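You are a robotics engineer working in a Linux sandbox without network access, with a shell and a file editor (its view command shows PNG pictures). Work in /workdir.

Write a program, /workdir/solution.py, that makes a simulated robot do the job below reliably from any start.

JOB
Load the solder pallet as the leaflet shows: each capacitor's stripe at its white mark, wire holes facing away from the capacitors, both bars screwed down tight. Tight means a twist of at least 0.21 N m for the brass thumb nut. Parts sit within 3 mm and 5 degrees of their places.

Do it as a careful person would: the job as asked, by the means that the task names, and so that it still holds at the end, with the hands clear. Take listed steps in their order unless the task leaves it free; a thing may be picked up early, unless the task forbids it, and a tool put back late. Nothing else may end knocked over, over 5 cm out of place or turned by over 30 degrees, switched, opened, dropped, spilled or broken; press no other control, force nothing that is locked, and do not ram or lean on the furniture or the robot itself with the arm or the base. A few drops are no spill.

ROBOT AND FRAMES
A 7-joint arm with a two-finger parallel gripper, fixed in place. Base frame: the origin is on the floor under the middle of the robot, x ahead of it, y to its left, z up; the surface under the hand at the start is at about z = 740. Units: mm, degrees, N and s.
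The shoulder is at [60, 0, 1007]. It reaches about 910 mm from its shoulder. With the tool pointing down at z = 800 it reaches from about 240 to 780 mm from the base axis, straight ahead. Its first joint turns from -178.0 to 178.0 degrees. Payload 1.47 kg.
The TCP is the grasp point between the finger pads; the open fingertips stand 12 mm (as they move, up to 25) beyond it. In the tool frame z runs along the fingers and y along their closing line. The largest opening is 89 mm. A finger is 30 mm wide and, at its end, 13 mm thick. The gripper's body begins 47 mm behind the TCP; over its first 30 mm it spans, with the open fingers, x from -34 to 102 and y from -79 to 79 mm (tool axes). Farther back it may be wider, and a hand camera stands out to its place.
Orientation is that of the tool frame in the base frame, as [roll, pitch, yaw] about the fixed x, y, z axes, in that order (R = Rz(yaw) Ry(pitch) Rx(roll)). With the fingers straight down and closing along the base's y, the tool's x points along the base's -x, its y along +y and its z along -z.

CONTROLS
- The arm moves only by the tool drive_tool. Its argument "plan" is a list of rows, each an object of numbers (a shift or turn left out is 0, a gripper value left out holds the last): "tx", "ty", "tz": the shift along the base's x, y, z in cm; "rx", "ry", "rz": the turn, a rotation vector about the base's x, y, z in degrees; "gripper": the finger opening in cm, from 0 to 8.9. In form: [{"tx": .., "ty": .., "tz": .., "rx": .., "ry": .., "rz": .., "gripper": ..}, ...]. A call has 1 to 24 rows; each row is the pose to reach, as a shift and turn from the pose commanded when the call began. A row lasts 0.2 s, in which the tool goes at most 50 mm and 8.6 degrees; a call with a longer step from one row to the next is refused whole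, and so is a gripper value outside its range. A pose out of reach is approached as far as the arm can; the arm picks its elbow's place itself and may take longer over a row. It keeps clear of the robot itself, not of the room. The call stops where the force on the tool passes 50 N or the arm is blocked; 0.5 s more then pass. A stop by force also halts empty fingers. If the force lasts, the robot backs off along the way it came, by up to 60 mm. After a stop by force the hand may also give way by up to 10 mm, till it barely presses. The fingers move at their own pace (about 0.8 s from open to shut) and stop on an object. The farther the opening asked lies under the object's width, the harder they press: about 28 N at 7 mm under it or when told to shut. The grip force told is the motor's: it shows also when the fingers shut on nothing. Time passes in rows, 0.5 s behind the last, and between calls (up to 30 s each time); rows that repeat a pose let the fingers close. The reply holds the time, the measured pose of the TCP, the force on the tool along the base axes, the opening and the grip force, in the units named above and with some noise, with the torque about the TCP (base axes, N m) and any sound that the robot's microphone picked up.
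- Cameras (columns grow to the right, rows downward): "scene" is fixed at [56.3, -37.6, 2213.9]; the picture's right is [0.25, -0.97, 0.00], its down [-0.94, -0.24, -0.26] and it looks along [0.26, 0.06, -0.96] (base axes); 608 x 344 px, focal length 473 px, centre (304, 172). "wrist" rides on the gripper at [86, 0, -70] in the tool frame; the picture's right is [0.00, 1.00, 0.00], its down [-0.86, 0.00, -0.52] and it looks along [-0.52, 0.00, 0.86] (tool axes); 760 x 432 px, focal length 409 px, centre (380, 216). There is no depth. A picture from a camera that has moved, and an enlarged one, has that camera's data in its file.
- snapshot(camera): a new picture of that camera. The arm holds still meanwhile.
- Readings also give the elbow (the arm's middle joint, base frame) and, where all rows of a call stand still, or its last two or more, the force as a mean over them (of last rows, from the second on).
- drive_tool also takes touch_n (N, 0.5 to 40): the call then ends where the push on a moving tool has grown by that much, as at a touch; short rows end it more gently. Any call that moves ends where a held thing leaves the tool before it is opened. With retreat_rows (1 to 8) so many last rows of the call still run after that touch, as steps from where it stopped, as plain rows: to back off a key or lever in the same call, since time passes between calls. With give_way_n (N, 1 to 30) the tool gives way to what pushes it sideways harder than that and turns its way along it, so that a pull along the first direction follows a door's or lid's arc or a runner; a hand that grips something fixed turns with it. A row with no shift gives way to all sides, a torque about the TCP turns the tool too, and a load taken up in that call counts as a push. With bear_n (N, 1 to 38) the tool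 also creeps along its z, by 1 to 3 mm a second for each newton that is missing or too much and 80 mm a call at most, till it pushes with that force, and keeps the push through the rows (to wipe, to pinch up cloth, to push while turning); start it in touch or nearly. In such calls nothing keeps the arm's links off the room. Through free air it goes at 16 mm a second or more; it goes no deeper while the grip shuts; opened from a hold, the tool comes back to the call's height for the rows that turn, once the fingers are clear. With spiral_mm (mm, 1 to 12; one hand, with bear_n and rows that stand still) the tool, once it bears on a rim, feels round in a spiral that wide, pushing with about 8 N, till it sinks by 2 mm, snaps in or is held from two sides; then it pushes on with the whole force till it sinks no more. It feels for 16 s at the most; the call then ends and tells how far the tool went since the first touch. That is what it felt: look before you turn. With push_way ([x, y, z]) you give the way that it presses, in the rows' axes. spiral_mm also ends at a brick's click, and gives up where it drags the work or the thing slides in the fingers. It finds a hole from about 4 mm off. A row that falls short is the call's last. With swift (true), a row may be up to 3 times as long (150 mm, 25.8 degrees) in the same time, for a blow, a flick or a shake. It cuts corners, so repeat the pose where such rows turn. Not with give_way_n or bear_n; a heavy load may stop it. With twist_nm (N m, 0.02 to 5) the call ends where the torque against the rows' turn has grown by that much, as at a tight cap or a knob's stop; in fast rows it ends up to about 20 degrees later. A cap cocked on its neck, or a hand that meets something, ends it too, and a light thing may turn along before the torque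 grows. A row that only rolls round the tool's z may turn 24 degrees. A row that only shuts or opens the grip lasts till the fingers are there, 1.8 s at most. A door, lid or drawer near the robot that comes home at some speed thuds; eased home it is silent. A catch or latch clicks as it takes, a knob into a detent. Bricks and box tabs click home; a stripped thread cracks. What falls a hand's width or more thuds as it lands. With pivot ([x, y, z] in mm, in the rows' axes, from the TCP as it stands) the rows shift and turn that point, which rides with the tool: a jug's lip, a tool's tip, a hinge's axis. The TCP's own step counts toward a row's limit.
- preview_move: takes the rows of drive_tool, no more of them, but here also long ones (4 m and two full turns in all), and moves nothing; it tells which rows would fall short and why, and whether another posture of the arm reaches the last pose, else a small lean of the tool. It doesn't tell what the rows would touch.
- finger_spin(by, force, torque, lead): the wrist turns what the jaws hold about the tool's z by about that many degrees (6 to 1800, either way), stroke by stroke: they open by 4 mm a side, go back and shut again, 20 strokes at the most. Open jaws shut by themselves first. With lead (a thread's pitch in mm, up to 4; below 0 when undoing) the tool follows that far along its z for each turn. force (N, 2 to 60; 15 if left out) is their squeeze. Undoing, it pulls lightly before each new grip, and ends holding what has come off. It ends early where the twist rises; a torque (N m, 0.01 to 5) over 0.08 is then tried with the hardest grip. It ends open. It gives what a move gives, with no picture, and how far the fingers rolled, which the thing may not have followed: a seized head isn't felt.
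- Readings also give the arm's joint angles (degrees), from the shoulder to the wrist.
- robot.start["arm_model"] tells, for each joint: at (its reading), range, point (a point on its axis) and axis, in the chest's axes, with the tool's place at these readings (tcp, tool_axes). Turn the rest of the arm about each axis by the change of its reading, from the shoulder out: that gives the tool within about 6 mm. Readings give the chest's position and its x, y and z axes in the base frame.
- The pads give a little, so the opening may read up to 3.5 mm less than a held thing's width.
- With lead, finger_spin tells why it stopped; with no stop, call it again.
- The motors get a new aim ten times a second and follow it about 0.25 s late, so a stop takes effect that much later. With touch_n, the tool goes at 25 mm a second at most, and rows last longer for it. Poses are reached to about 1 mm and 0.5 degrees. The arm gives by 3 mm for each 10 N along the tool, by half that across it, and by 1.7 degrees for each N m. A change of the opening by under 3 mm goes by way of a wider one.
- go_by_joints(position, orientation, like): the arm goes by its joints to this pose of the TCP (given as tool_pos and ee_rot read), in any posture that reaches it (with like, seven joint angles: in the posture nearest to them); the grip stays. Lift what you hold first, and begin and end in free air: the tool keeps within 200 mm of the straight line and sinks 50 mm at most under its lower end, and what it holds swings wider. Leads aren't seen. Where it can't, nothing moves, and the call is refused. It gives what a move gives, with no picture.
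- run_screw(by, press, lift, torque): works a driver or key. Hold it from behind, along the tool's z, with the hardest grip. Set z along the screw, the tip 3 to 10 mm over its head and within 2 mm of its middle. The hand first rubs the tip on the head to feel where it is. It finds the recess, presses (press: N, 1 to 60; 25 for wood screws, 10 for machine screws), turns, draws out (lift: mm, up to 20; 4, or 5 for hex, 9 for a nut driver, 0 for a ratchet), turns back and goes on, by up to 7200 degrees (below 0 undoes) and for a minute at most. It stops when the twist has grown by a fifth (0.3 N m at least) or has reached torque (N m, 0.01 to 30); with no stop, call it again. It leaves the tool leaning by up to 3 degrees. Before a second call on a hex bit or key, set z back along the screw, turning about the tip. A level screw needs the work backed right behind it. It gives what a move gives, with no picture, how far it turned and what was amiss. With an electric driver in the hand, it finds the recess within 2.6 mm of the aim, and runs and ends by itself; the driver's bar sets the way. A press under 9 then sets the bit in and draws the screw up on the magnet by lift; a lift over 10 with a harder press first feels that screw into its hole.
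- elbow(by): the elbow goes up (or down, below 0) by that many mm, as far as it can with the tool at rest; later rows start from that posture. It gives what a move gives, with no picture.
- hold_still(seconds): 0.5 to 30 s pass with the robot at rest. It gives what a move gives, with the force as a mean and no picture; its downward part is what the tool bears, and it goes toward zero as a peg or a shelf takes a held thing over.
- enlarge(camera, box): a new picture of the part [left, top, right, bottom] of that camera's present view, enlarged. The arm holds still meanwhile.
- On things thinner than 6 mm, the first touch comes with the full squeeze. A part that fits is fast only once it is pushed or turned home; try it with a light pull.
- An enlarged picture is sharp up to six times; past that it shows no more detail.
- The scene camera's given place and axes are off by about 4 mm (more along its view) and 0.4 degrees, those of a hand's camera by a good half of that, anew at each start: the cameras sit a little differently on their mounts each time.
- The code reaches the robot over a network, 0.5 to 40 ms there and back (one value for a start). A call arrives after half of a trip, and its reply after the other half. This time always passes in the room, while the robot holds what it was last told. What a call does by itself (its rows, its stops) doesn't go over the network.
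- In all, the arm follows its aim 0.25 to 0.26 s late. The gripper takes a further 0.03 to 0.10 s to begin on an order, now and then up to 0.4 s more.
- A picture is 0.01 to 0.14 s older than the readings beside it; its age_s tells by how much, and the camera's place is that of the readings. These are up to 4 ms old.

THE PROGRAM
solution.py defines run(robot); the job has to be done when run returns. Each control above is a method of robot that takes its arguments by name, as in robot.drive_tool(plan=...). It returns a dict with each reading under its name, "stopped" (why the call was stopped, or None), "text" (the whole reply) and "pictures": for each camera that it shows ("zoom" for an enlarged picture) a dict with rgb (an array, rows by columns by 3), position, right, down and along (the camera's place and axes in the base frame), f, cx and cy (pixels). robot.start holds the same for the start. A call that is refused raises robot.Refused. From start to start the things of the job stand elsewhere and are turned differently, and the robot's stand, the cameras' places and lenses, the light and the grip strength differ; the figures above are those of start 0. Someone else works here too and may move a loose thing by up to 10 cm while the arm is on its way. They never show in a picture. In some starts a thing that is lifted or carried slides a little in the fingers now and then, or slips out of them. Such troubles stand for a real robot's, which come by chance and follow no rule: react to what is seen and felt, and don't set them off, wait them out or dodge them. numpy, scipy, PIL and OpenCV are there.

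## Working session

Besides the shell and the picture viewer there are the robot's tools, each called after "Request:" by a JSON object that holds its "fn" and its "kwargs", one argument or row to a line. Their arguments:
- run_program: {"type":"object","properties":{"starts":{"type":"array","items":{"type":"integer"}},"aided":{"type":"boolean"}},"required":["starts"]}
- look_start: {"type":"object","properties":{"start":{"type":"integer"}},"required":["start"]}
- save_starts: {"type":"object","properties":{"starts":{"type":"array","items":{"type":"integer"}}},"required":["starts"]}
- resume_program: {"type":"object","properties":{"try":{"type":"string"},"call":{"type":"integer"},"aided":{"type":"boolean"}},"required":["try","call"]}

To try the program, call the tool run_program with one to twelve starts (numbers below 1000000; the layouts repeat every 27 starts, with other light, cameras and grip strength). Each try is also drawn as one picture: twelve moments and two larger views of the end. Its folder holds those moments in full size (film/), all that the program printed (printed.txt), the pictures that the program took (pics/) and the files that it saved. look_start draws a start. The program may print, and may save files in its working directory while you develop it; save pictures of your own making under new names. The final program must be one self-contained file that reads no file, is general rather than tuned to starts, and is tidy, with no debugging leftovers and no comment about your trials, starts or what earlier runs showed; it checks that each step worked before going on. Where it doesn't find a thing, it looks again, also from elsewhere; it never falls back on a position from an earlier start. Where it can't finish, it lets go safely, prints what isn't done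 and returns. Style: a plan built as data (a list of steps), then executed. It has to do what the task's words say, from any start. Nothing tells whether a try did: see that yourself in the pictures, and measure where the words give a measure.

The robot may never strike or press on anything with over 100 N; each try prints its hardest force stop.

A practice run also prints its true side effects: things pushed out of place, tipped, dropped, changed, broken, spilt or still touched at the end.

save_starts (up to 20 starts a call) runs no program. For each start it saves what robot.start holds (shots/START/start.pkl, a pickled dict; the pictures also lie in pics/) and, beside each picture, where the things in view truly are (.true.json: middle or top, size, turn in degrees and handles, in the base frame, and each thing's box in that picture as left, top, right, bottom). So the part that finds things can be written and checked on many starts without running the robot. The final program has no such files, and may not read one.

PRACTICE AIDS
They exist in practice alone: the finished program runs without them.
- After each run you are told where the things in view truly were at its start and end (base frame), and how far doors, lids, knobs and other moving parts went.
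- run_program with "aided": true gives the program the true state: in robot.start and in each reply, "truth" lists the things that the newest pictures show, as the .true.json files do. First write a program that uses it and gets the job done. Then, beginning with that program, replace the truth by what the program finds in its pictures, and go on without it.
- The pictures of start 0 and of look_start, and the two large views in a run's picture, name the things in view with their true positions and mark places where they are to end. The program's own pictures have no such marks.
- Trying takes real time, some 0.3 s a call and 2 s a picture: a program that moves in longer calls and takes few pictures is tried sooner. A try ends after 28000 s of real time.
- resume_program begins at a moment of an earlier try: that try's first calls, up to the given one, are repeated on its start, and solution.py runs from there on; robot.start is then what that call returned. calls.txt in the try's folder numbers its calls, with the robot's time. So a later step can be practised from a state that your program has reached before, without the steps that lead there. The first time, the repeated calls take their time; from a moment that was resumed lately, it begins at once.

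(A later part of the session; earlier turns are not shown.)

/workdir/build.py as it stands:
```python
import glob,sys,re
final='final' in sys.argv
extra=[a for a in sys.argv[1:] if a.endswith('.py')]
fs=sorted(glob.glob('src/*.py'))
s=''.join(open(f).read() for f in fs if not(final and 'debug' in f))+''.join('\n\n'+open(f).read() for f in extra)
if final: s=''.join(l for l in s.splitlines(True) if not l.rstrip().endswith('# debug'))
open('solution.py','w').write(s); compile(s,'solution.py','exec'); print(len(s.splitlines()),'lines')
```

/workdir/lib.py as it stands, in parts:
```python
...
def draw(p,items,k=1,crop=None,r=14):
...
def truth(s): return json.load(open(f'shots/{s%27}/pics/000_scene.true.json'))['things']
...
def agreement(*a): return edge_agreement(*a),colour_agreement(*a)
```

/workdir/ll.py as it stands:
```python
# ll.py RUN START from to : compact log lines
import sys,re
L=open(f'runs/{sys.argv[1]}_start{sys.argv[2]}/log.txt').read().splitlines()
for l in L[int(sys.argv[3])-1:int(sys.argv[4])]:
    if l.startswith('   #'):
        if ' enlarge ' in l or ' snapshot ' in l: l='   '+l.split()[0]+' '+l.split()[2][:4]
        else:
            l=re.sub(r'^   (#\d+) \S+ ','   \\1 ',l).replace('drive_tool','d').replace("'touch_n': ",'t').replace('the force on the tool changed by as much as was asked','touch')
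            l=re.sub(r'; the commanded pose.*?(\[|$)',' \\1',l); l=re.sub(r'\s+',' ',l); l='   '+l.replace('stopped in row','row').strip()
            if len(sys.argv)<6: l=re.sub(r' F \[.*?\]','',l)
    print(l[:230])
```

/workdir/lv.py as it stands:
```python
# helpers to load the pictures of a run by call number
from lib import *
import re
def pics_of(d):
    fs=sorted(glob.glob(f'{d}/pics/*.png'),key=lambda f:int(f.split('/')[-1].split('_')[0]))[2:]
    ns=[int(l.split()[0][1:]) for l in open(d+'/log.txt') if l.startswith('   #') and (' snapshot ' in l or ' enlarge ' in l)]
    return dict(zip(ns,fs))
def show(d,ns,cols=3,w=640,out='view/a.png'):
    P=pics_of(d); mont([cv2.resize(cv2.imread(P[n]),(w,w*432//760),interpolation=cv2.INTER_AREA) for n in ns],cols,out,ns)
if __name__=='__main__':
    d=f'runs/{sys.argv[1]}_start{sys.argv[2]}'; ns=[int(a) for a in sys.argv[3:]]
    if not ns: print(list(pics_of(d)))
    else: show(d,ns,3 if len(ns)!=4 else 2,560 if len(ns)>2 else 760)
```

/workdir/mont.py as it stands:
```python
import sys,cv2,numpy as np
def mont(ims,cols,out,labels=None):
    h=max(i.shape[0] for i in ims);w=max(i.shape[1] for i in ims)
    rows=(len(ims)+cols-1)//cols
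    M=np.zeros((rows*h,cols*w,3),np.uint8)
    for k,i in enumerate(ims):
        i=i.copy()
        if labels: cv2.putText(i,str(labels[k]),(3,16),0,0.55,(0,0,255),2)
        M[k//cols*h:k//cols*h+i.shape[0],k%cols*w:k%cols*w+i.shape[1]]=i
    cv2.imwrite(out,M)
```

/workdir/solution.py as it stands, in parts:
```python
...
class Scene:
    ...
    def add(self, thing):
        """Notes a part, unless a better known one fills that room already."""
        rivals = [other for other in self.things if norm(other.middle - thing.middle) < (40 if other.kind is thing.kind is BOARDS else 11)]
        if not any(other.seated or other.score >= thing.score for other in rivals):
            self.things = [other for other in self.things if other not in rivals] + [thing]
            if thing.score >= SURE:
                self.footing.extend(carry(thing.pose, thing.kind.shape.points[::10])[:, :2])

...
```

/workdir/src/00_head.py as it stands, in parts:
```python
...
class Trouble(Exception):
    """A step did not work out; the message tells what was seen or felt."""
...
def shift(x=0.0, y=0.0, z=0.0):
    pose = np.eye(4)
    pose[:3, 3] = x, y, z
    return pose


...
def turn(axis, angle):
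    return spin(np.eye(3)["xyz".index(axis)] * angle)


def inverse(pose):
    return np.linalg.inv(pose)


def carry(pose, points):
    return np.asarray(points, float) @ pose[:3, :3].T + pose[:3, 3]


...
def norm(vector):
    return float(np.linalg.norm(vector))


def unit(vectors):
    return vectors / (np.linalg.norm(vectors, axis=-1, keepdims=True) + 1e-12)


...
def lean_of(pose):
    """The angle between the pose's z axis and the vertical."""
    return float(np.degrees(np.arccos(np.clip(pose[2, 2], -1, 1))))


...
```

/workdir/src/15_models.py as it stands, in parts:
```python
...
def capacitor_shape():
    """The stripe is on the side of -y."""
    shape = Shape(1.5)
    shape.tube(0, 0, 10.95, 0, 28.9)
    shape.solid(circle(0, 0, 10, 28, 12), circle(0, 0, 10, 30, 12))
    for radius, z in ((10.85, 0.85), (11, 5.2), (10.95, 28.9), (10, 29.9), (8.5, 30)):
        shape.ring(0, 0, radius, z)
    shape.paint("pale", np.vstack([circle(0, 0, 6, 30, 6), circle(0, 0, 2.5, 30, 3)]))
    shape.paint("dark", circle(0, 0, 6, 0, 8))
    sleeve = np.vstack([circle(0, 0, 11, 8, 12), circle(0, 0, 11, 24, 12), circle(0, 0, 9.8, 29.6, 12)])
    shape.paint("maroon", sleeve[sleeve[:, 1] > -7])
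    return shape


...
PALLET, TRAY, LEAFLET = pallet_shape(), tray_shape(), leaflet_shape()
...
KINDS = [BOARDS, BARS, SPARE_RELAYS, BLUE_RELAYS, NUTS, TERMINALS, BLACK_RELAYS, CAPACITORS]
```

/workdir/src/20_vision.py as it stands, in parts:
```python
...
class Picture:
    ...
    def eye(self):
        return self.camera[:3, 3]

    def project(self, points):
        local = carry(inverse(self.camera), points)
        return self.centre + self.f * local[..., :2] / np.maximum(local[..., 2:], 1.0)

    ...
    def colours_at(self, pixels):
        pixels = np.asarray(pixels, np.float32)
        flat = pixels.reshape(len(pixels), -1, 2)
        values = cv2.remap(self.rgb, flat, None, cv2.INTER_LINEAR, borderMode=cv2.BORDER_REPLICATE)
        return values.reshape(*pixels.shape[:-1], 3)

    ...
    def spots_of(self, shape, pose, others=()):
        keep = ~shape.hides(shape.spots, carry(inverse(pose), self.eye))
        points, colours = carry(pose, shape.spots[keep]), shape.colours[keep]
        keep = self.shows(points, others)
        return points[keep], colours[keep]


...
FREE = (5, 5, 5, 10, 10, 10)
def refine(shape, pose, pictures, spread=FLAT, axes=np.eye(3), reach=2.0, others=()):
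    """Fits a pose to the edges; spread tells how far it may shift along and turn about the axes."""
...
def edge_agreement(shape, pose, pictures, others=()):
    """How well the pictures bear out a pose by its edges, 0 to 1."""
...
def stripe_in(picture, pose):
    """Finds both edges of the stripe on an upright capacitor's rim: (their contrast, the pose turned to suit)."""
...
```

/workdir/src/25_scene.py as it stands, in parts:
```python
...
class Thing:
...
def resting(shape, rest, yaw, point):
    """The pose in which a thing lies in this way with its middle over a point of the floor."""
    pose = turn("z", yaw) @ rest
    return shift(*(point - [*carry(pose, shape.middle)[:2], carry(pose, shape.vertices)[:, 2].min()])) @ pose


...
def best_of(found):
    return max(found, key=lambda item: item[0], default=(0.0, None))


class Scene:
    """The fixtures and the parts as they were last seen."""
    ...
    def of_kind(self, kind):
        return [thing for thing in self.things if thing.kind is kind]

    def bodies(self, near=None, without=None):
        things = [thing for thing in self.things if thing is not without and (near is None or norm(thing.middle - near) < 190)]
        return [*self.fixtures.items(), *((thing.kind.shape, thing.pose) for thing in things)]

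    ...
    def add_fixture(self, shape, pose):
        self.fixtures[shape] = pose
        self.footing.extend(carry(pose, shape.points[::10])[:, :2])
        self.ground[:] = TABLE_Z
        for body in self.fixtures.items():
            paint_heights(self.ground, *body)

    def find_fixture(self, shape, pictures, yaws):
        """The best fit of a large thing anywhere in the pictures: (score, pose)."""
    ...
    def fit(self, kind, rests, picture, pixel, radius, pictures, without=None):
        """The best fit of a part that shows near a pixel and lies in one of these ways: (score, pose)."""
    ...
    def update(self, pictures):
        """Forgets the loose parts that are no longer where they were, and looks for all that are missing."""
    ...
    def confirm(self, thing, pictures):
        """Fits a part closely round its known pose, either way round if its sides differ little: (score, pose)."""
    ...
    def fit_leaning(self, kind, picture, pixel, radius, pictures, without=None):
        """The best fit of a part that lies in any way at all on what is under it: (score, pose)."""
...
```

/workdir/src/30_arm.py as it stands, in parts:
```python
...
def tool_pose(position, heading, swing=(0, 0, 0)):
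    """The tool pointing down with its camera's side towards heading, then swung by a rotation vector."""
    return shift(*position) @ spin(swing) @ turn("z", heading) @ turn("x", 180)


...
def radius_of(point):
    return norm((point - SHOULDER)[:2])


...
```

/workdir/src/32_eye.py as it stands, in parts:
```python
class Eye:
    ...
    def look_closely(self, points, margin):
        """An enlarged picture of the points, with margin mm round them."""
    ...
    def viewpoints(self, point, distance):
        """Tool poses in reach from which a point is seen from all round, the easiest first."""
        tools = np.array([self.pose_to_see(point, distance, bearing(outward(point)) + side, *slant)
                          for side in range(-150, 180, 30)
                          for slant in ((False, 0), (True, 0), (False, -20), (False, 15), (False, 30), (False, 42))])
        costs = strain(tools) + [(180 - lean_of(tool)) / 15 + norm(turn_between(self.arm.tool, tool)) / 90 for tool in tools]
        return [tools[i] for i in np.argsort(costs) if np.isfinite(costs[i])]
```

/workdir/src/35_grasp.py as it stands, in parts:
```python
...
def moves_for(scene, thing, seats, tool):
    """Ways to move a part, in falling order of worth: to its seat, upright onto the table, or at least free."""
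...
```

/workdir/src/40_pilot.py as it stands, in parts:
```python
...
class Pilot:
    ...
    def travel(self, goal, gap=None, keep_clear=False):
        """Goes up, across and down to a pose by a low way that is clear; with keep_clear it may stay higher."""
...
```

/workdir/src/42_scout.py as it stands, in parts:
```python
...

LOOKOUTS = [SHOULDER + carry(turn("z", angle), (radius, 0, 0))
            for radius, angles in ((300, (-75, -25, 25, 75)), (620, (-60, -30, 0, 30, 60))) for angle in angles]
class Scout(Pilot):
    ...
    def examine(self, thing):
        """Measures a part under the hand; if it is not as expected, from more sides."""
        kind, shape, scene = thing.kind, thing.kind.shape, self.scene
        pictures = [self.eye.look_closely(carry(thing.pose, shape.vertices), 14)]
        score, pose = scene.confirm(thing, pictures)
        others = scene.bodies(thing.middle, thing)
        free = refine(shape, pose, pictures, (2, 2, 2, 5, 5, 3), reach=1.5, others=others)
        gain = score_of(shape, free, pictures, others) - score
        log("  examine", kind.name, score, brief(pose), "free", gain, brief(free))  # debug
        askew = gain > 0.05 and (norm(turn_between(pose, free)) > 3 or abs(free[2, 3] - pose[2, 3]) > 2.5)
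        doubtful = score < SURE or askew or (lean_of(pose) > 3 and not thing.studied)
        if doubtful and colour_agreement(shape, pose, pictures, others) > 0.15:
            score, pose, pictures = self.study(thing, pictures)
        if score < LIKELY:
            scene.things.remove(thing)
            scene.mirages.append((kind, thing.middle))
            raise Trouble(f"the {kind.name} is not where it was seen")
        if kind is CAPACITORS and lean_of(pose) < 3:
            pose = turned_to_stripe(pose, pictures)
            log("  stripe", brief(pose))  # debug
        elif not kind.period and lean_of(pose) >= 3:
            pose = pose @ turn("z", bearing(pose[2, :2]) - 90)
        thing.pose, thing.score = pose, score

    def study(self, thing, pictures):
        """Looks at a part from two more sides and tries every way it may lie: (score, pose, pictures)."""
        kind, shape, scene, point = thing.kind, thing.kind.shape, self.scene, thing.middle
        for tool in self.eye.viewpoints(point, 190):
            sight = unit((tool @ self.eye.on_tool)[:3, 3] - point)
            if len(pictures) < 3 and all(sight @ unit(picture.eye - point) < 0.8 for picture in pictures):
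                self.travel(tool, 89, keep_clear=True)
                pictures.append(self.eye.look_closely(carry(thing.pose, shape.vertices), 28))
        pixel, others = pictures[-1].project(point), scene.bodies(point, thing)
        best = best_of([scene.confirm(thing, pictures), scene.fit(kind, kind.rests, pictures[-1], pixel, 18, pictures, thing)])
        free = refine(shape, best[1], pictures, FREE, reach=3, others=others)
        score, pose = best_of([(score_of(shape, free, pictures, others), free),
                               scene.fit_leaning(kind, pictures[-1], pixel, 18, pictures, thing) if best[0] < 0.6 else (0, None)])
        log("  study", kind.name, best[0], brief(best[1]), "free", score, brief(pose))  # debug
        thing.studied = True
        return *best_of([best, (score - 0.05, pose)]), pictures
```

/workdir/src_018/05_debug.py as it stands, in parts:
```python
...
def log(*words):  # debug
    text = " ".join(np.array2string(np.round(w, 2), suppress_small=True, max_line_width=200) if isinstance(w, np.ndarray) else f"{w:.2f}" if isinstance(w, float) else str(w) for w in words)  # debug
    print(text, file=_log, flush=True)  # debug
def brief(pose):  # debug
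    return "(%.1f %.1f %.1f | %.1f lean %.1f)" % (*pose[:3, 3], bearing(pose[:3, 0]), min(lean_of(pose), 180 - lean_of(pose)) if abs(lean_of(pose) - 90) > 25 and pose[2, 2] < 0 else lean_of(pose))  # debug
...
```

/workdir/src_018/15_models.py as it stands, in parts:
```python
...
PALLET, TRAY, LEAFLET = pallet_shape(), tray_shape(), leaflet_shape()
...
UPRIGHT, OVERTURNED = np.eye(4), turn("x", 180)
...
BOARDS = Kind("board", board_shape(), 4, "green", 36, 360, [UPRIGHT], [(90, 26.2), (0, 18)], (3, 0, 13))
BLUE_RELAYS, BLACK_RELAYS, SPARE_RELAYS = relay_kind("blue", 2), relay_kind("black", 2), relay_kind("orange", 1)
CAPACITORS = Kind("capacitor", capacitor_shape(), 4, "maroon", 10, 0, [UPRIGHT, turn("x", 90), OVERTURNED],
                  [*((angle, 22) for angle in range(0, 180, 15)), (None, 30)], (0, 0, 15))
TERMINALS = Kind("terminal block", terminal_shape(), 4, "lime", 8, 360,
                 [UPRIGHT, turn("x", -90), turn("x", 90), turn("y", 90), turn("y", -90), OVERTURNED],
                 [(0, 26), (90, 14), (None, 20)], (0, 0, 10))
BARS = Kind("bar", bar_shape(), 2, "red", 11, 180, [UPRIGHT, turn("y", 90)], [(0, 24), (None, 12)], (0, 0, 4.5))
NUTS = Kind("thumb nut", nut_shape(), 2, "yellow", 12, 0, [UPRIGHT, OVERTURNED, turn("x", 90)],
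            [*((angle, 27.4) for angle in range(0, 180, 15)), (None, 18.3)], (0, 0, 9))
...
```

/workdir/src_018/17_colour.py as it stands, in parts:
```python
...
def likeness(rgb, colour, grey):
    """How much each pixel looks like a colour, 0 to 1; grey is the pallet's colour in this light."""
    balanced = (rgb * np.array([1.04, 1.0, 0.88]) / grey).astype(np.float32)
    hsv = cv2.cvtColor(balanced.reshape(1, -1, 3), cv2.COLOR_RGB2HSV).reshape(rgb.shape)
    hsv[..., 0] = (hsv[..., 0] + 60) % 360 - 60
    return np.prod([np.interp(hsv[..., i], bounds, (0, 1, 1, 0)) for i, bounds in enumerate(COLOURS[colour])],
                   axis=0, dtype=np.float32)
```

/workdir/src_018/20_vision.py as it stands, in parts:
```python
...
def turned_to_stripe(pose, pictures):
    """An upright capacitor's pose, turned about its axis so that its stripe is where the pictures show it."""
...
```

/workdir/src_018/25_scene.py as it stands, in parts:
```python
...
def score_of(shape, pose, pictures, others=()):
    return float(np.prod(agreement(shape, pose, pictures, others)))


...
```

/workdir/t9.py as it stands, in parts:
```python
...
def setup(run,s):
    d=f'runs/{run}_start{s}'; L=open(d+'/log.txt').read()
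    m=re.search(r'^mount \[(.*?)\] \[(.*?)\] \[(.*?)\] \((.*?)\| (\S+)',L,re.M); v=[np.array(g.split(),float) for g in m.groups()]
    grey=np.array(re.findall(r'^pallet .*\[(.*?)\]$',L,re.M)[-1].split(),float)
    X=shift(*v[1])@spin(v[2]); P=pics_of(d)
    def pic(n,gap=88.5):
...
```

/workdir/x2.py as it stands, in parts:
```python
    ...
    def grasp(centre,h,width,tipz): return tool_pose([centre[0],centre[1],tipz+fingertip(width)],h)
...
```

```bash
cd /workdir && export OMP_NUM_THREADS=1 OPENBLAS_NUM_THREADS=1 && python - <<'E'
def sub(f,a,b,n=1):
    s=open(f).read(); assert s.count(a)==1,(f,a,s.count(a)); open(f,'w').write(s.replace(a,b))
f='src/42_scout.py'
sub(f,'''            score, pose, pictures = self.study(thing, pictures)
''','''            pictures = self.from_three_sides(thing, pictures)
            score, pose = scene.study(thing, pictures)
''')
sub(f,'''            pose = turned_to_stripe(pose, pictures)
            log("  stripe", brief(pose))  # debug
''','''            if stripe_in(pictures[0], pose)[0] < PLAIN_STRIPE:
                pictures = self.from_three_sides(thing, pictures)
            contrast, pose = best_of(stripe_in(picture, pose) for picture in pictures)
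            log("  stripe", contrast, brief(pose))  # debug
            if contrast < PLAIN_STRIPE / 2:
                raise Trouble("the capacitor's stripe is not to be seen")
''')
s=open(f).read(); a=s.index('    def study(self')
s=s[:a]+'''    def from_three_sides(self, thing, pictures):
        """Adds close pictures of a part from other sides to these."""
        for tool in self.eye.viewpoints(thing.middle, 190):
            sight = unit((tool @ self.eye.on_tool)[:3, 3] - thing.middle)
            if len(pictures) < 3 and all(sight @ unit(picture.eye - thing.middle) < 0.8 for picture in pictures):
                self.travel(tool, 89, keep_clear=True)
                pictures = pictures + [self.eye.look_closely(carry(thing.pose, thing.kind.shape.vertices), 28)]
        return pictures
'''
s=s.replace("LOOKOUTS = [","PLAIN_STRIPE = 0.2  # of its contrast\nLOOKOUTS = [")
open(f,'w').write(s)
open('src/25_scene.py','a').write('''
    def study(self, thing, pictures):
        """Tries every way in which a part may lie, on pictures from several sides: (score, pose)."""
        kind, pixel, others = thing.kind, pictures[-1].project(thing.middle), self.bodies(thing.middle, thing)
        best = best_of([self.confirm(thing, pictures), self.fit(kind, kind.rests, pictures[-1], pixel, 18, pictures, thing)])
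        free = refine(kind.shape, best[1], pictures, FREE, reach=3, others=others)
        fits = [(score_of(kind.shape, free, pictures, others), free)]
        if best[0] < 0.6:
            fits.append(self.fit_leaning(kind, pictures[-1], pixel, 18, pictures, thing))
        score, pose = best_of(fits)
        log("  study", kind.name, best[0], brief(best[1]), "free", score, brief(pose))  # debug
        thing.studied = True
        return best_of([best, (score - 0.05, pose)])
''')
E
python lv.py 018 49 375 379 383 2>&1 | tail -1; python ll.py 018 49 568 590 | cut -c1-150
```

```text
   #372 preview_move 3 (603.5 -137.8 850.5 | 120.1 lean 0.1) gap 29.60 F None q [0] every row is in reach
   #373 d 24 (552.6 121.1 857.1 | -29.0 lean 40.7) gap 59.70 q [ 37 16 -9 122 -52 52 100]
   #374 d 11 (539.5 190.8 830.4 | -86.9 lean 51.6) gap 59.70 q [ 49 28 -10 114 -55 62 154]
   #375 enla
  examine capacitor 0.17 (583.3 122.6 750.9 | -161.6 lean 90.0) free 0.01 (583.8 122.6 749.9 | -161.8 lean 89.5)
   #376 preview_move 3 (539.5 190.8 830.4 | -86.9 lean 51.6) gap 59.70 F None q [0] every row is in reach
   #377 d 2 (538.6 190.7 833.5 | -86.9 lean 51.6) gap 59.70 q [ 49 27 -10 114 -55 63 154]
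   #378 d 18 (566.1 230.6 847.4 | 13.5 lean 52.0) gap 88.30 q [ 43 33 -1 102 -55 70 71]
   #379 enla
   #380 preview_move 2 (566.1 230.6 847.4 | 13.5 lean 52.0) gap 88.30 F None q [0] every row is in reach
   #381 d 2 (565.9 230.2 857.6 | 13.4 lean 52.0) gap 88.30 q [ 43 32 -1 102 -55 70 70]
   #382 d 14 (518.4 110.3 863.1 | -7.2 lean 51.6) gap 88.30 q [ 58 24 -60 156 -39 -52 49]
   #383 enla
  study capacitor 0.26 (568.0 151.1 750.9 | 42.3 lean 90.0) free 0.37 (589.7 125.2 759.6 | -143.5 lean 63.5)
  sits its seat on the near left board [100.23 124.12   7.  ] [ -51.99 -107.25  -32.16]
  move 15.78 22 (585.8 130.1 782.3 | -51.7 lean 13.5) -> (500.0 -370.4 774.1 | 90.0 lean 40.0)
   #384 preview_move 3 (518.4 110.3 863.1 | -7.2 lean 51.6) gap 88.30 F None q [0] every row is in reach
   #385 preview_move 4 (518.4 110.3 863.1 | -7.2 lean 51.6) gap 88.30 F None q [0] every row is in reach
   #386 d 2 (518.9 109.6 904.1 | -7.1 lean 51.6) gap 88.30 q [ 71 7 -73 158 -40 -38 42]
   #387 elbow 0 {'by': 300} (519.0 109.7 904.0 | -7.1 lean 51.6) gap 88.30 q [ 71 7 -73 158 -40 -38 42]
   #388 d 19 (564.9 124.3 888.5 | -35.0 lean 15.8) gap 30.20 q [ 51 74 -92 90 -91 -94 176]
TROUBLE the arm did not get there: None
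   #389 elbow 0 {'by': 300} (565.1 124.8 889.2 | -34.9 lean 16.2) gap 30.20 q [ 51 73 -91 91 -91 -93 175]
```

```bash
cd /workdir && export OMP_NUM_THREADS=1 OPENBLAS_NUM_THREADS=1 && cat > t16.py <<'E'
from t9 import *
pic,P,pal,L=setup('018',49)
sc=Scene(); sc.add_fixture(PALLET,pal)
m=re.findall(r'fixture True \S+ \((.*?)\| (\S+)',L)[-1]; sc.add_fixture(TRAY,shift(*map(float,m[0].split()))@turn('z',float(m[1])))
ps=[pic(375,59.7),pic(379),pic(383)]
th=Thing(CAPACITORS,shift(583.3,122.6,750.9)@turn('z',-161.6)@turn('x',90),.3); sc.things.append(th)
log=print
t=time.time(); s,T=sc.study(th,ps); print(s,brief(T),time.time()-t,[np.round(agreement(CAPACITORS.shape,T,[p],sc.bodies(T[:3,3],th)),2) for p in ps])
print([t for t in truth(49) if 'capac' in t['name']])
ims=[cv2.resize(draw(p,[(CAPACITORS.shape,T)],2,70,r=24),(500,500)) for p in ps]
mont(ims,3,'view/a.png',['a','b','c'])
E
python t16.py
```

```text
  study capacitor 0.29 (568.2 151.3 750.9 | 41.3 lean 90.0) free 0.44 (570.2 148.8 750.7 | 39.1 lean 73.4)
0.3917415994591323 (570.2 148.8 750.7 | 39.1 lean 73.4) 5.704120397567749 [array([0.79, 0.64]), array([0.75, 0.57]), array([0.8 , 0.49])]
[{'name': 'capacitor', 'centre': [610.0, 258.0, 767.0], 'size': [22.0, 22.0, 30.0], 'yaw': 153.0, 'tilt': 0, 'foot_top_z': [752.0, 782.0], 'box': [191, 121, 200, 130]}, {'name': 'capacitor', 'centre': [579.0, 137.0, 755.0], 'size': [22.0, 22.0, 30.0], 'yaw': -121.0, 'tilt': 71, 'foot_top_z': [735.0, 774.0], 'box': [221, 138, 232, 148]}, {'name': 'capacitor', 'centre': [531.0, 261.0, 767.0], 'size': [22.0, 22.0, 30.0], 'yaw': -30.0, 'tilt': 0, 'foot_top_z': [752.0, 782.0], 'box': [182, 141, 191, 150]}, {'name': 'capacitor', 'centre': [507.0, 200.0, 767.0], 'size': [22.0, 22.0, 30.0], 'yaw': -142.0, 'tilt': 0, 'foot_top_z': [752.0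, 782.0], 'box': [196, 151, 205, 161]}]
```

View /workdir/view/a.png

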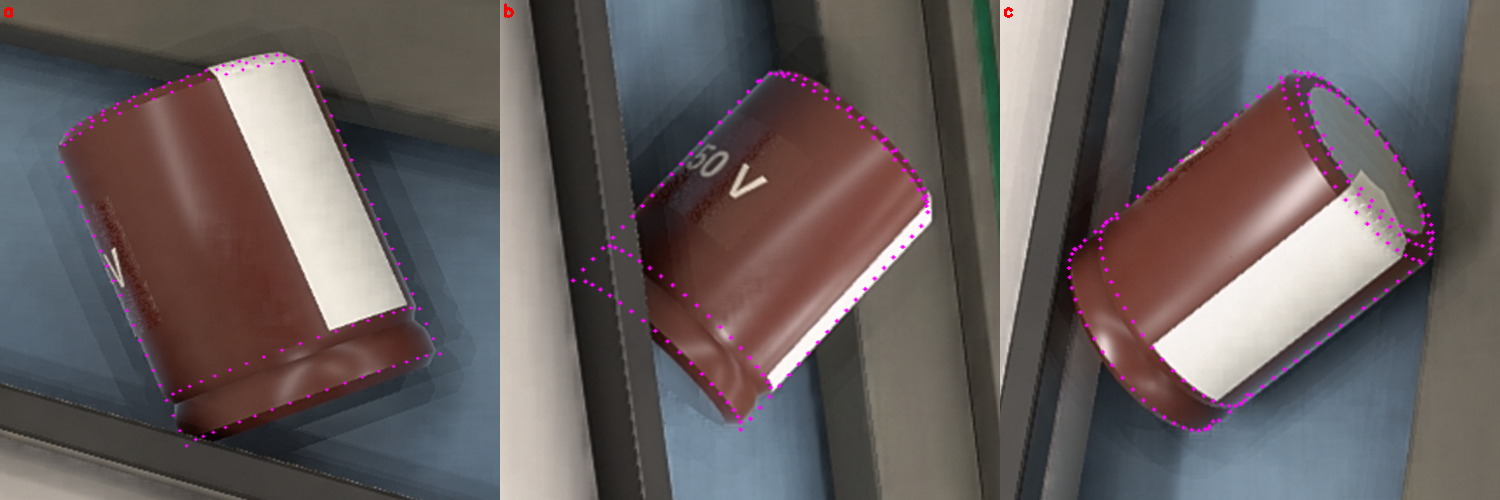

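```bash
cd /workdir && export OMP_NUM_THREADS=1 OPENBLAS_NUM_THREADS=1 && cat >> t16.py <<'E'
for p in ps:
    pts,col=p.spots_of(CAPACITORS.shape,T,sc.bodies(T[:3,3],th)); rgb=p.colours_at(p.project(pts))
    b=(rgb*np.array([1.04,1,.88])/p.grey).astype(np.float32); h=cv2.cvtColor(b[None],cv2.COLOR_RGB2HSV)[0]; h[:,0]=(h[:,0]+60)%360-60
    print(' '.join(f'{c[:2]}({x[0]:.0f} {x[1]:.2f} {x[2]:.1f})' for c,x,r in zip(col,h,rgb) if likeness(r[None],c,p.grey)[0]<.7),len(col))
E
python t16.py | tail -3
```

```text
ma(265 0.07 0.8) ma(59 0.06 2.2) ma(65 0.07 1.8) ma(207 0.22 0.6) ma(248 0.07 0.9) ma(57 0.06 2.2) ma(58 0.08 1.8) ma(29 0.21 0.6) ma(56 0.09 2.0) ma(56 0.09 1.7) ma(55 0.09 1.6) 29
da(204 0.24 1.1) da(205 0.24 1.1) da(206 0.25 1.2) ma(83 0.03 2.3) ma(197 0.08 1.4) ma(-30 0.14 0.5) ma(30 0.05 2.1) ma(82 0.02 2.3) ma(204 0.21 0.8) ma(-60 0.06 0.5) 22
pa(169 0.09 1.1) pa(181 0.11 1.1) pa(57 0.14 0.9) pa(53 0.14 0.9) pa(95 0.06 1.0) pa(144 0.06 1.0) pa(133 0.05 1.0) pa(72 0.09 1.0) ma(90 0.03 2.2) ma(65 0.06 2.0) ma(225 0.11 0.8) ma(211 0.17 1.0) ma(216 0.11 1.0) ma(91 0.02 2.2) ma(64 0.06 2.0) ma(266 0.08 0.7) ma(-17 0.12 0.8) ma(57 0.10 1.6) ma(52 0.11 1.3) 31
```

```bash
cd /workdir && export OMP_NUM_THREADS=1 OPENBLAS_NUM_THREADS=1 && sed -i 's/shape.paint("dark", circle(0, 0, 6, 0, 8))/shape.paint("grey", circle(0, 0, 6, 0, 8))/' src/15_models.py && cat > t17.py <<'E'
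# offline survey on the overview pictures of a run
from t9 import *
log=lambda *a:None
import lib; lib.log=log
for s in sys.argv[2:]:
    s=int(s); pic,P,pal,L=setup(sys.argv[1],s); ns=list(P)
    first=[i for i,n in enumerate(ns) if n>int(re.findall(r'#(\d+)',L[:L.index('STEP find the parts')])[-1])][0]
    ps=[pic(n) for n in ns[first:first+6]]
    sc=Scene(); sc.add_fixture(PALLET,pal); t=time.time(); o=''
    for shape in (TRAY,LEAFLET):
        score,pose=sc.find_fixture(shape,ps,range(-102,-77,6)); o+=' %.2f %s e%.2f'%(score,brief(inverse(pal)@pose),edge_agreement(shape,pose,ps))
        if score>.35: sc.add_fixture(shape,pose)
    sc.update(ps)
    print(s,o,'%.0fs'%(time.time()-t))
    print('   ',[(k.name[:7],[round(t.score,2) for t in sc.of_kind(k)]) for k in KINDS])
    print('    tray follow',[round(edge_agreement(TRAY,refine(TRAY,sc.fixtures[TRAY],[p],others=sc.bodies()[3:]),[p],sc.bodies()[3:]),2) for p in ps])
    for t in truth(s):
        d=min(norm(np.array(t['centre'])-th.middle) for th in sc.things)
        if d>4 and max(t['size'])<250: print('    miss',t['name'],t['centre'],t['tilt'],round(d,1))
E
(python t17.py 018 28 30 42 > o1.txt 2>&1 &) ; python t17.py 018 44 49 51; sleep 5; cat o1.txt
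```

```text
44  0.77 (-295.0 35.9 0.0 | 0.0 lean 0.0) e0.88 0.66 (-38.3 294.8 0.0 | 4.2 lean 0.0) e0.88 26s
    [('board', [0.83, 0.88, 0.88, 0.84]), ('bar', [0.7, 0.63]), ('orange ', [0.9]), ('blue re', [0.6, 0.89]), ('thumb n', [0.72, 0.69]), ('termina', [0.81, 0.62, 0.83, 0.77]), ('black r', [0.79, 0.8]), ('capacit', [0.61, 0.67, 0.54, 0.49])]
    tray follow [0.0, 0.0, 0.93, 0.91, 0.86, 0.92]
49  0.82 (-294.9 36.5 -0.0 | -0.0 lean 0.0) e0.87 0.68 (60.1 273.5 0.0 | 1.0 lean 0.0) e0.81 27s
    [('board', [0.82, 0.89, 0.87, 0.89]), ('bar', [0.8, 0.69]), ('orange ', [0.87]), ('blue re', [0.73, 0.82]), ('thumb n', [0.74, 0.75]), ('termina', [0.73, 0.83, 0.79, 0.82]), ('black r', [0.85, 0.8]), ('capacit', [0.35, 0.62, 0.56, 0.62])]
    tray follow [0.0, 0.0, 0.95, 0.93, 0.85, 0.87]
    miss capacitor [579.0, 137.0, 755.0] 71 4.9
51  0.64 (-289.2 33.8 0.0 | -0.7 lean 0.0) e0.75 0.62 (9.0 283.3 0.0 | 2.8 lean 0.0) e0.83 30s
    [('board', [0.75, 0.8, 0.82, 0.76]), ('bar', [0.7, 0.61]), ('orange ', [0.84]), ('blue re', [0.89, 0.64]), ('thumb n', [0.66, 0.65]), ('termina', [0.73, 0.67, 0.51, 0.54]), ('black r', [0.7, 0.69]), ('capacit', [0.43, 0.47, 0.41, 0.52])]
    tray follow [0.76, 0.73, 0.83, 0.86, 0.0, 0.0]
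28  0.77 (-297.8 19.7 0.0 | -2.4 lean 0.0) e0.88 0.70 (-93.5 283.1 0.0 | 6.6 lean 0.0) e0.83 29s
    [('board', [0.91, 0.87, 0.92, 0.84]), ('bar', [0.81, 0.62]), ('orange ', [0.88]), ('blue re', [0.82, 0.76]), ('thumb n', [0.73, 0.75]), ('termina', [0.77, 0.76, 0.81, 0.82]), ('black r', [0.81, 0.84]), ('capacit', [0.65, 0.63, 0.62, 0.48])]
    tray follow [0.0, 0.0, 0.96, 0.94, 0.88, 0.89]
30  0.76 (-294.8 36.1 -0.0 | -0.0 lean 0.0) e0.83 0.62 (43.2 274.9 0.0 | -0.3 lean 0.0) e0.81 30s
    [('board', [0.88, 0.82, 0.84, 0.86]), ('bar', [0.8, 0.56]), ('orange ', [0.89]), ('blue re', [0.55, 0.78]), ('thumb n', [0.7, 0.69]), ('termina', [0.69, 0.78, 0.74, 0.69]), ('black r', [0.8, 0.55]), ('capacit', [0.32, 0.58, 0.5, 0.51])]
    tray follow [0.81, 0.82, 0.9, 0.93, 0.0, 0.0]
    miss capacitor [522.0, 233.0, 756.0] 62 6.1
42  0.79 (-297.8 26.7 -0.0 | -2.1 lean 0.0) e0.90 0.68 (29.9 294.0 0.0 | 4.7 lean 0.0) e0.85 26s
    [('board', [0.89, 0.91, 0.88, 0.91]), ('bar', [0.79, 0.72]), ('orange ', [0.91]), ('blue re', [0.78, 0.88]), ('thumb n', [0.74, 0.74]), ('termina', [0.56, 0.77, 0.89, 0.89]), ('black r', [0.79, 0.84]), ('capacit', [0.61, 0.59, 0.54, 0.66])]
    tray follow [0.9, 0.88, 0.94, 0.96, 0.0, 0.0]
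```

```bash
cd /workdir && export OMP_NUM_THREADS=1 OPENBLAS_NUM_THREADS=1 && cat > t18.py <<'E'
from lib import *
import lib; lib.log=lambda *a:None
# all layouts: radius of parts
far=[]
for s in range(27):
    for t in truth(s):
        if max(t['size'])<250:
            r=radius_of(np.array(t['centre']))
            if r>715 or r<270: far.append((round(r),s,t['name'][-9:],t['centre'][:2]))
print(sorted(far))
sc=Scene(); pal=shift(450,0,740)@turn('z',-90); sc.add_fixture(PALLET,pal); sc.add_fixture(TRAY,pal@shift(-295,36,0)); sc.footing+= [np.array([800,-500]),np.array([300,-520])]
tool=tool_pose((450,0,900),0)
def first(kind,pose,seat):
    th=Thing(kind,pose,.8); sc.things=[th]; seats=[seat@turn('z',a) for a in range(0,360,kind.period or 360)]
    m=next(moves_for(sc,th,seats,tool),None)
    if m is None: return '  NONE'
    return '%s%4.0f/%2.0f'%('d' if any(m.goal is s for s in seats) else 'v',m.cost,180-lean_of(pose@m.grasp.tool))
kinds=[BOARDS,BLUE_RELAYS,CAPACITORS,TERMINALS,BARS,NUTS][int(sys.argv[1])::2]
for kind in kinds:
    for r in (150,200,720,780,830,880):
        t=time.time(); az=-35 if r>300 else 10
        print(kind.name[:6],r,[first(kind,resting(kind.shape,UPRIGHT,yaw,np.array([60+r*np.cos(np.radians(az)),r*np.sin(np.radians(az)),740])),pal@shift(69,56,11 if kind is not BARS else 43)@turn('z',0) if kind is not BARS else pal@shift(30.9,0,43)) for yaw in ((-35,-10,10,30,55,145) if kind.period else (0,))],'%.1fs'%(time.time()-t),flush=True)
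E
(python t18.py 1 > o1.txt 2>&1 &) ; python t18.py 0; sleep 10; tail -n +2 o1.txt
```

```text
[(161, 17, 'nal block', [215.0, 45.0]), (215, 7, 'wer relay', [267.0, 57.0]), (255, 11, 'nal block', [264.0, 153.0]), (721, 19, 'nal block', [741.0, 238.0]), (722, 21, 'wer relay', [745.0, 228.0]), (725, 2, 'nal block', [750.0, 224.0]), (727, 9, 'wer relay', [673.0, 391.0]), (731, 9, 'wer relay', [635.0, 451.0]), (731, 26, 'wer relay', [683.0, 383.0]), (732, 16, 'wer relay', [653.0, 429.0]), (734, 5, 'wer relay', [733.0, 292.0]), (734, 14, 'wer relay', [677.0, 398.0]), (740, 10, 'wer relay', [540.0, 563.0]), (740, 18, 'nal block', [732.0, 311.0]), (741, 18, 'nal block', [608.0, 499.0]), (743, 1, 'wer relay', [665.0, 431.0]), (745, 12, 'wer relay', [590.0, 524.0]), (745, 25, 'wer relay', [660.0, 442.0]), (750, 0, 'wer relay', [669.0, 437.0]), (751, 3, 'wer relay', [734.0, 331.0]), (753, 20, 'wer relay', [628.0, 494.0]), (755, 6, 'nal block', [687.0, 421.0]), (758, 15, 'wer relay', [742.0, 330.0]), (759, 2, 'capacitor', [741.0, 335.0]), (760, 4, 'wer relay', [701.0, 409.0]), (760, 18, 'wer relay', [706.0, 400.0]), (765, 14, 'nal block', [759.0, 311.0]), (765, 22, 'wer relay', [751.0, 329.0]), (767, 3, 'nal block', [634.0, 509.0]), (773, 1, 'capacitor', [760.0, 327.0]), (776, 15, 'nal block', [590.0, 567.0]), (777, 9, 'nal block', [787.0, 275.0]), (784, 20, 'wer relay', [713.0, 433.0]), (786, 19, 'wer relay', [647.0, 523.0]), (788, 2, 'uit board', [772.0, -338.0]), (789, 9, 'nal block', [714.0, 442.0]), (791, 24, 'uit board', [807.0, -260.0]), (799, 6, 'wer relay', [616.0, 574.0]), (800, 2, 'nal block', [783.0, 342.0]), (800, 6, 'wer relay', [673.0, 514.0]), (801, 24, 'wer relay', [695.0, 489.0]), (805, 8, 'wer relay', [776.0, 367.0]), (815, 20, 'nal block', [692.0, 515.0]), (817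, 4, 'uit board', [720.0, -482.0]), (825, 15, 'wer relay', [784.0, 395.0]), (828, 19, 'wer relay', [711.0, 511.0]), (835, 19, 'wer relay', [790.0, 405.0]), (858, 1, 'uit board', [848.0, -340.0])]
board 150 ['v   6/20', 'v   6/20', 'v   9/20', 'v   6/20', 'v   7/20', 'v   6/20'] 23.1s
board 200 ['v   6/10', 'v   5/10', 'v   5/10', 'v   5/10', 'v   6/10', 'v   6/10'] 29.6s
board 720 ['v   6/10', 'v   5/10', 'v   5/10', 'v   6/10', 'v   6/10', 'v   6/10'] 16.5s
board 780 ['v   6/20', 'v   7/20', 'v   8/30', 'v   8/20', 'v   7/20', 'v   6/20'] 11.4s
board 830 ['v  10/30', 'v  11/40', 'v  22/60', 'v  11/40', 'v  10/30', 'v   9/30'] 6.7s
board 880 ['  NONE', '  NONE', '  NONE', '  NONE', '  NONE', '  NONE'] 1.6s
capaci 150 ['v   6/20'] 5.8s
capaci 200 ['v   5/10'] 7.2s
capaci 720 ['v   5/10'] 7.2s
capaci 780 ['v   6/20'] 5.5s
capaci 830 ['v   9/30'] 4.0s
capaci 880 ['  NONE'] 0.9s
bar 150 ['v   9/20', 'v  12/30', 'v  15/40', 'v  13/30', 'v   9/20', 'v   9/20'] 4.9s
bar 200 ['v   7/10', 'v   9/20', 'v   9/20', 'v   9/10', 'v   7/10', 'v   7/10'] 8.1s
bar 720 ['  NONE', 'v   7/10', 'v   7/10', 'v   7/10', 'v   7/10', '  NONE'] 7.2s
bar 780 ['  NONE', '  NONE', 'v  12/30', 'v   9/20', 'v   9/20', '  NONE'] 3.5s
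bar 830 ['  NONE', '  NONE', 'v  25/60', 'v  16/40', 'v  12/30', '  NONE'] 2.2s
bar 880 ['  NONE', '  NONE', '  NONE', '  NONE', '  NONE', '  NONE'] 1.3s
blue r 150 ['v   7/20', 'v   7/20', 'v   9/20', 'v   7/20', 'v   6/20', 'v   7/20'] 22.7s
blue r 200 ['v   6/10', 'v   6/10', 'v   6/10', 'v   6/10', 'v   6/10', 'v   6/10'] 30.9s
blue r 720 ['v   6/10', 'v   6/10', 'v   6/10', 'v   6/10', 'v   6/10', 'v   6/10'] 16.6s
blue r 780 ['v   7/20', 'v   7/20', 'v   9/30', 'v   7/20', 'v   6/20', 'v   7/20'] 14.5s
blue r 830 ['v  10/30', 'v  11/40', 'v  21/60', 'v  11/40', 'v   9/30', 'v  10/30'] 7.9s
blue r 880 ['  NONE', '  NONE', '  NONE', '  NONE', '  NONE', '  NONE'] 2.5s
termin 150 ['v   7/20', 'v   7/20', 'v   9/20', 'v   7/20', 'v   6/20', 'v   7/20'] 22.0s
termin 200 ['v   6/10', 'v   6/10', 'v   6/10', 'v   6/10', 'v   6/10', 'v   6/10'] 24.5s
```

```bash
cd /workdir && cat > chk.py <<'E'
import symtable,builtins,ast,re,sys
src=open('solution.py').read(); top=symtable.symtable(src,'s','exec')
defined={s.get_name() for s in top.get_symbols() if s.is_assigned() or s.is_imported() or s.is_namespace()}|set(dir(builtins))
used=set()
def walk(t):
    for s in t.get_symbols():
        if s.is_referenced() and (s.is_global() or t is top):
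            used.add(s.get_name())
            if s.get_name() not in defined: print('undefined',s.get_name(),t.get_name())
        elif t is not top and s.is_local() and not s.is_referenced() and not s.is_parameter() and t.get_type()=='function' and s.get_name()!='_' and not any(s.get_name() in [x.get_name() for x in c.get_symbols()] for c in t.get_children()): print('unused local',s.get_name(),t.get_name())
    for c in t.get_children(): walk(c)
walk(top); print('unused',defined-used-set(dir(builtins)))
tree=ast.parse(src)
meth={n.name for c in ast.walk(tree) if isinstance(c,ast.ClassDef) for n in c.body if isinstance(n,ast.FunctionDef)}
attrs={n.attr for n in ast.walk(tree) if isinstance(n,ast.Attribute) and isinstance(n.ctx,ast.Store)}
loads=[n for n in ast.walk(tree) if isinstance(n,ast.Attribute) and isinstance(n.ctx,ast.Load)]
for n in loads:
    b=ast.unparse(n.value)
    if b in('self','self.arm','arm','self.eye','self.scene','scene','work','Work','picture') and n.attr not in meth|attrs: print('no attr',b,n.attr,n.lineno)
print('unused methods',meth-{n.attr for n in loads}-{'__init__'})
E
python build.py && python chk.py; python - <<'E'
from lib import *
print(sorted(round(radius_of(np.array(t['centre']))) for s in range(27) for t in truth(s) if 'bar' in t['name']))
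E
rm -rf src_019; cp -r src src_019
```

```text
1938 lines
unused local thing misses
unused local near stripe_in
unused local middle find_fixture
unused local spot fit
unused local rest moves_to_table
unused local level ways_between
unused local pallet overview
unused local side overview
unused local sign look_around
unused local pivot fit_in_hand
unused local seat seats_of
unused local nut_level make_plan
unused {'run', '_pickle'}
unused methods set()
[603, 633, 691]
```

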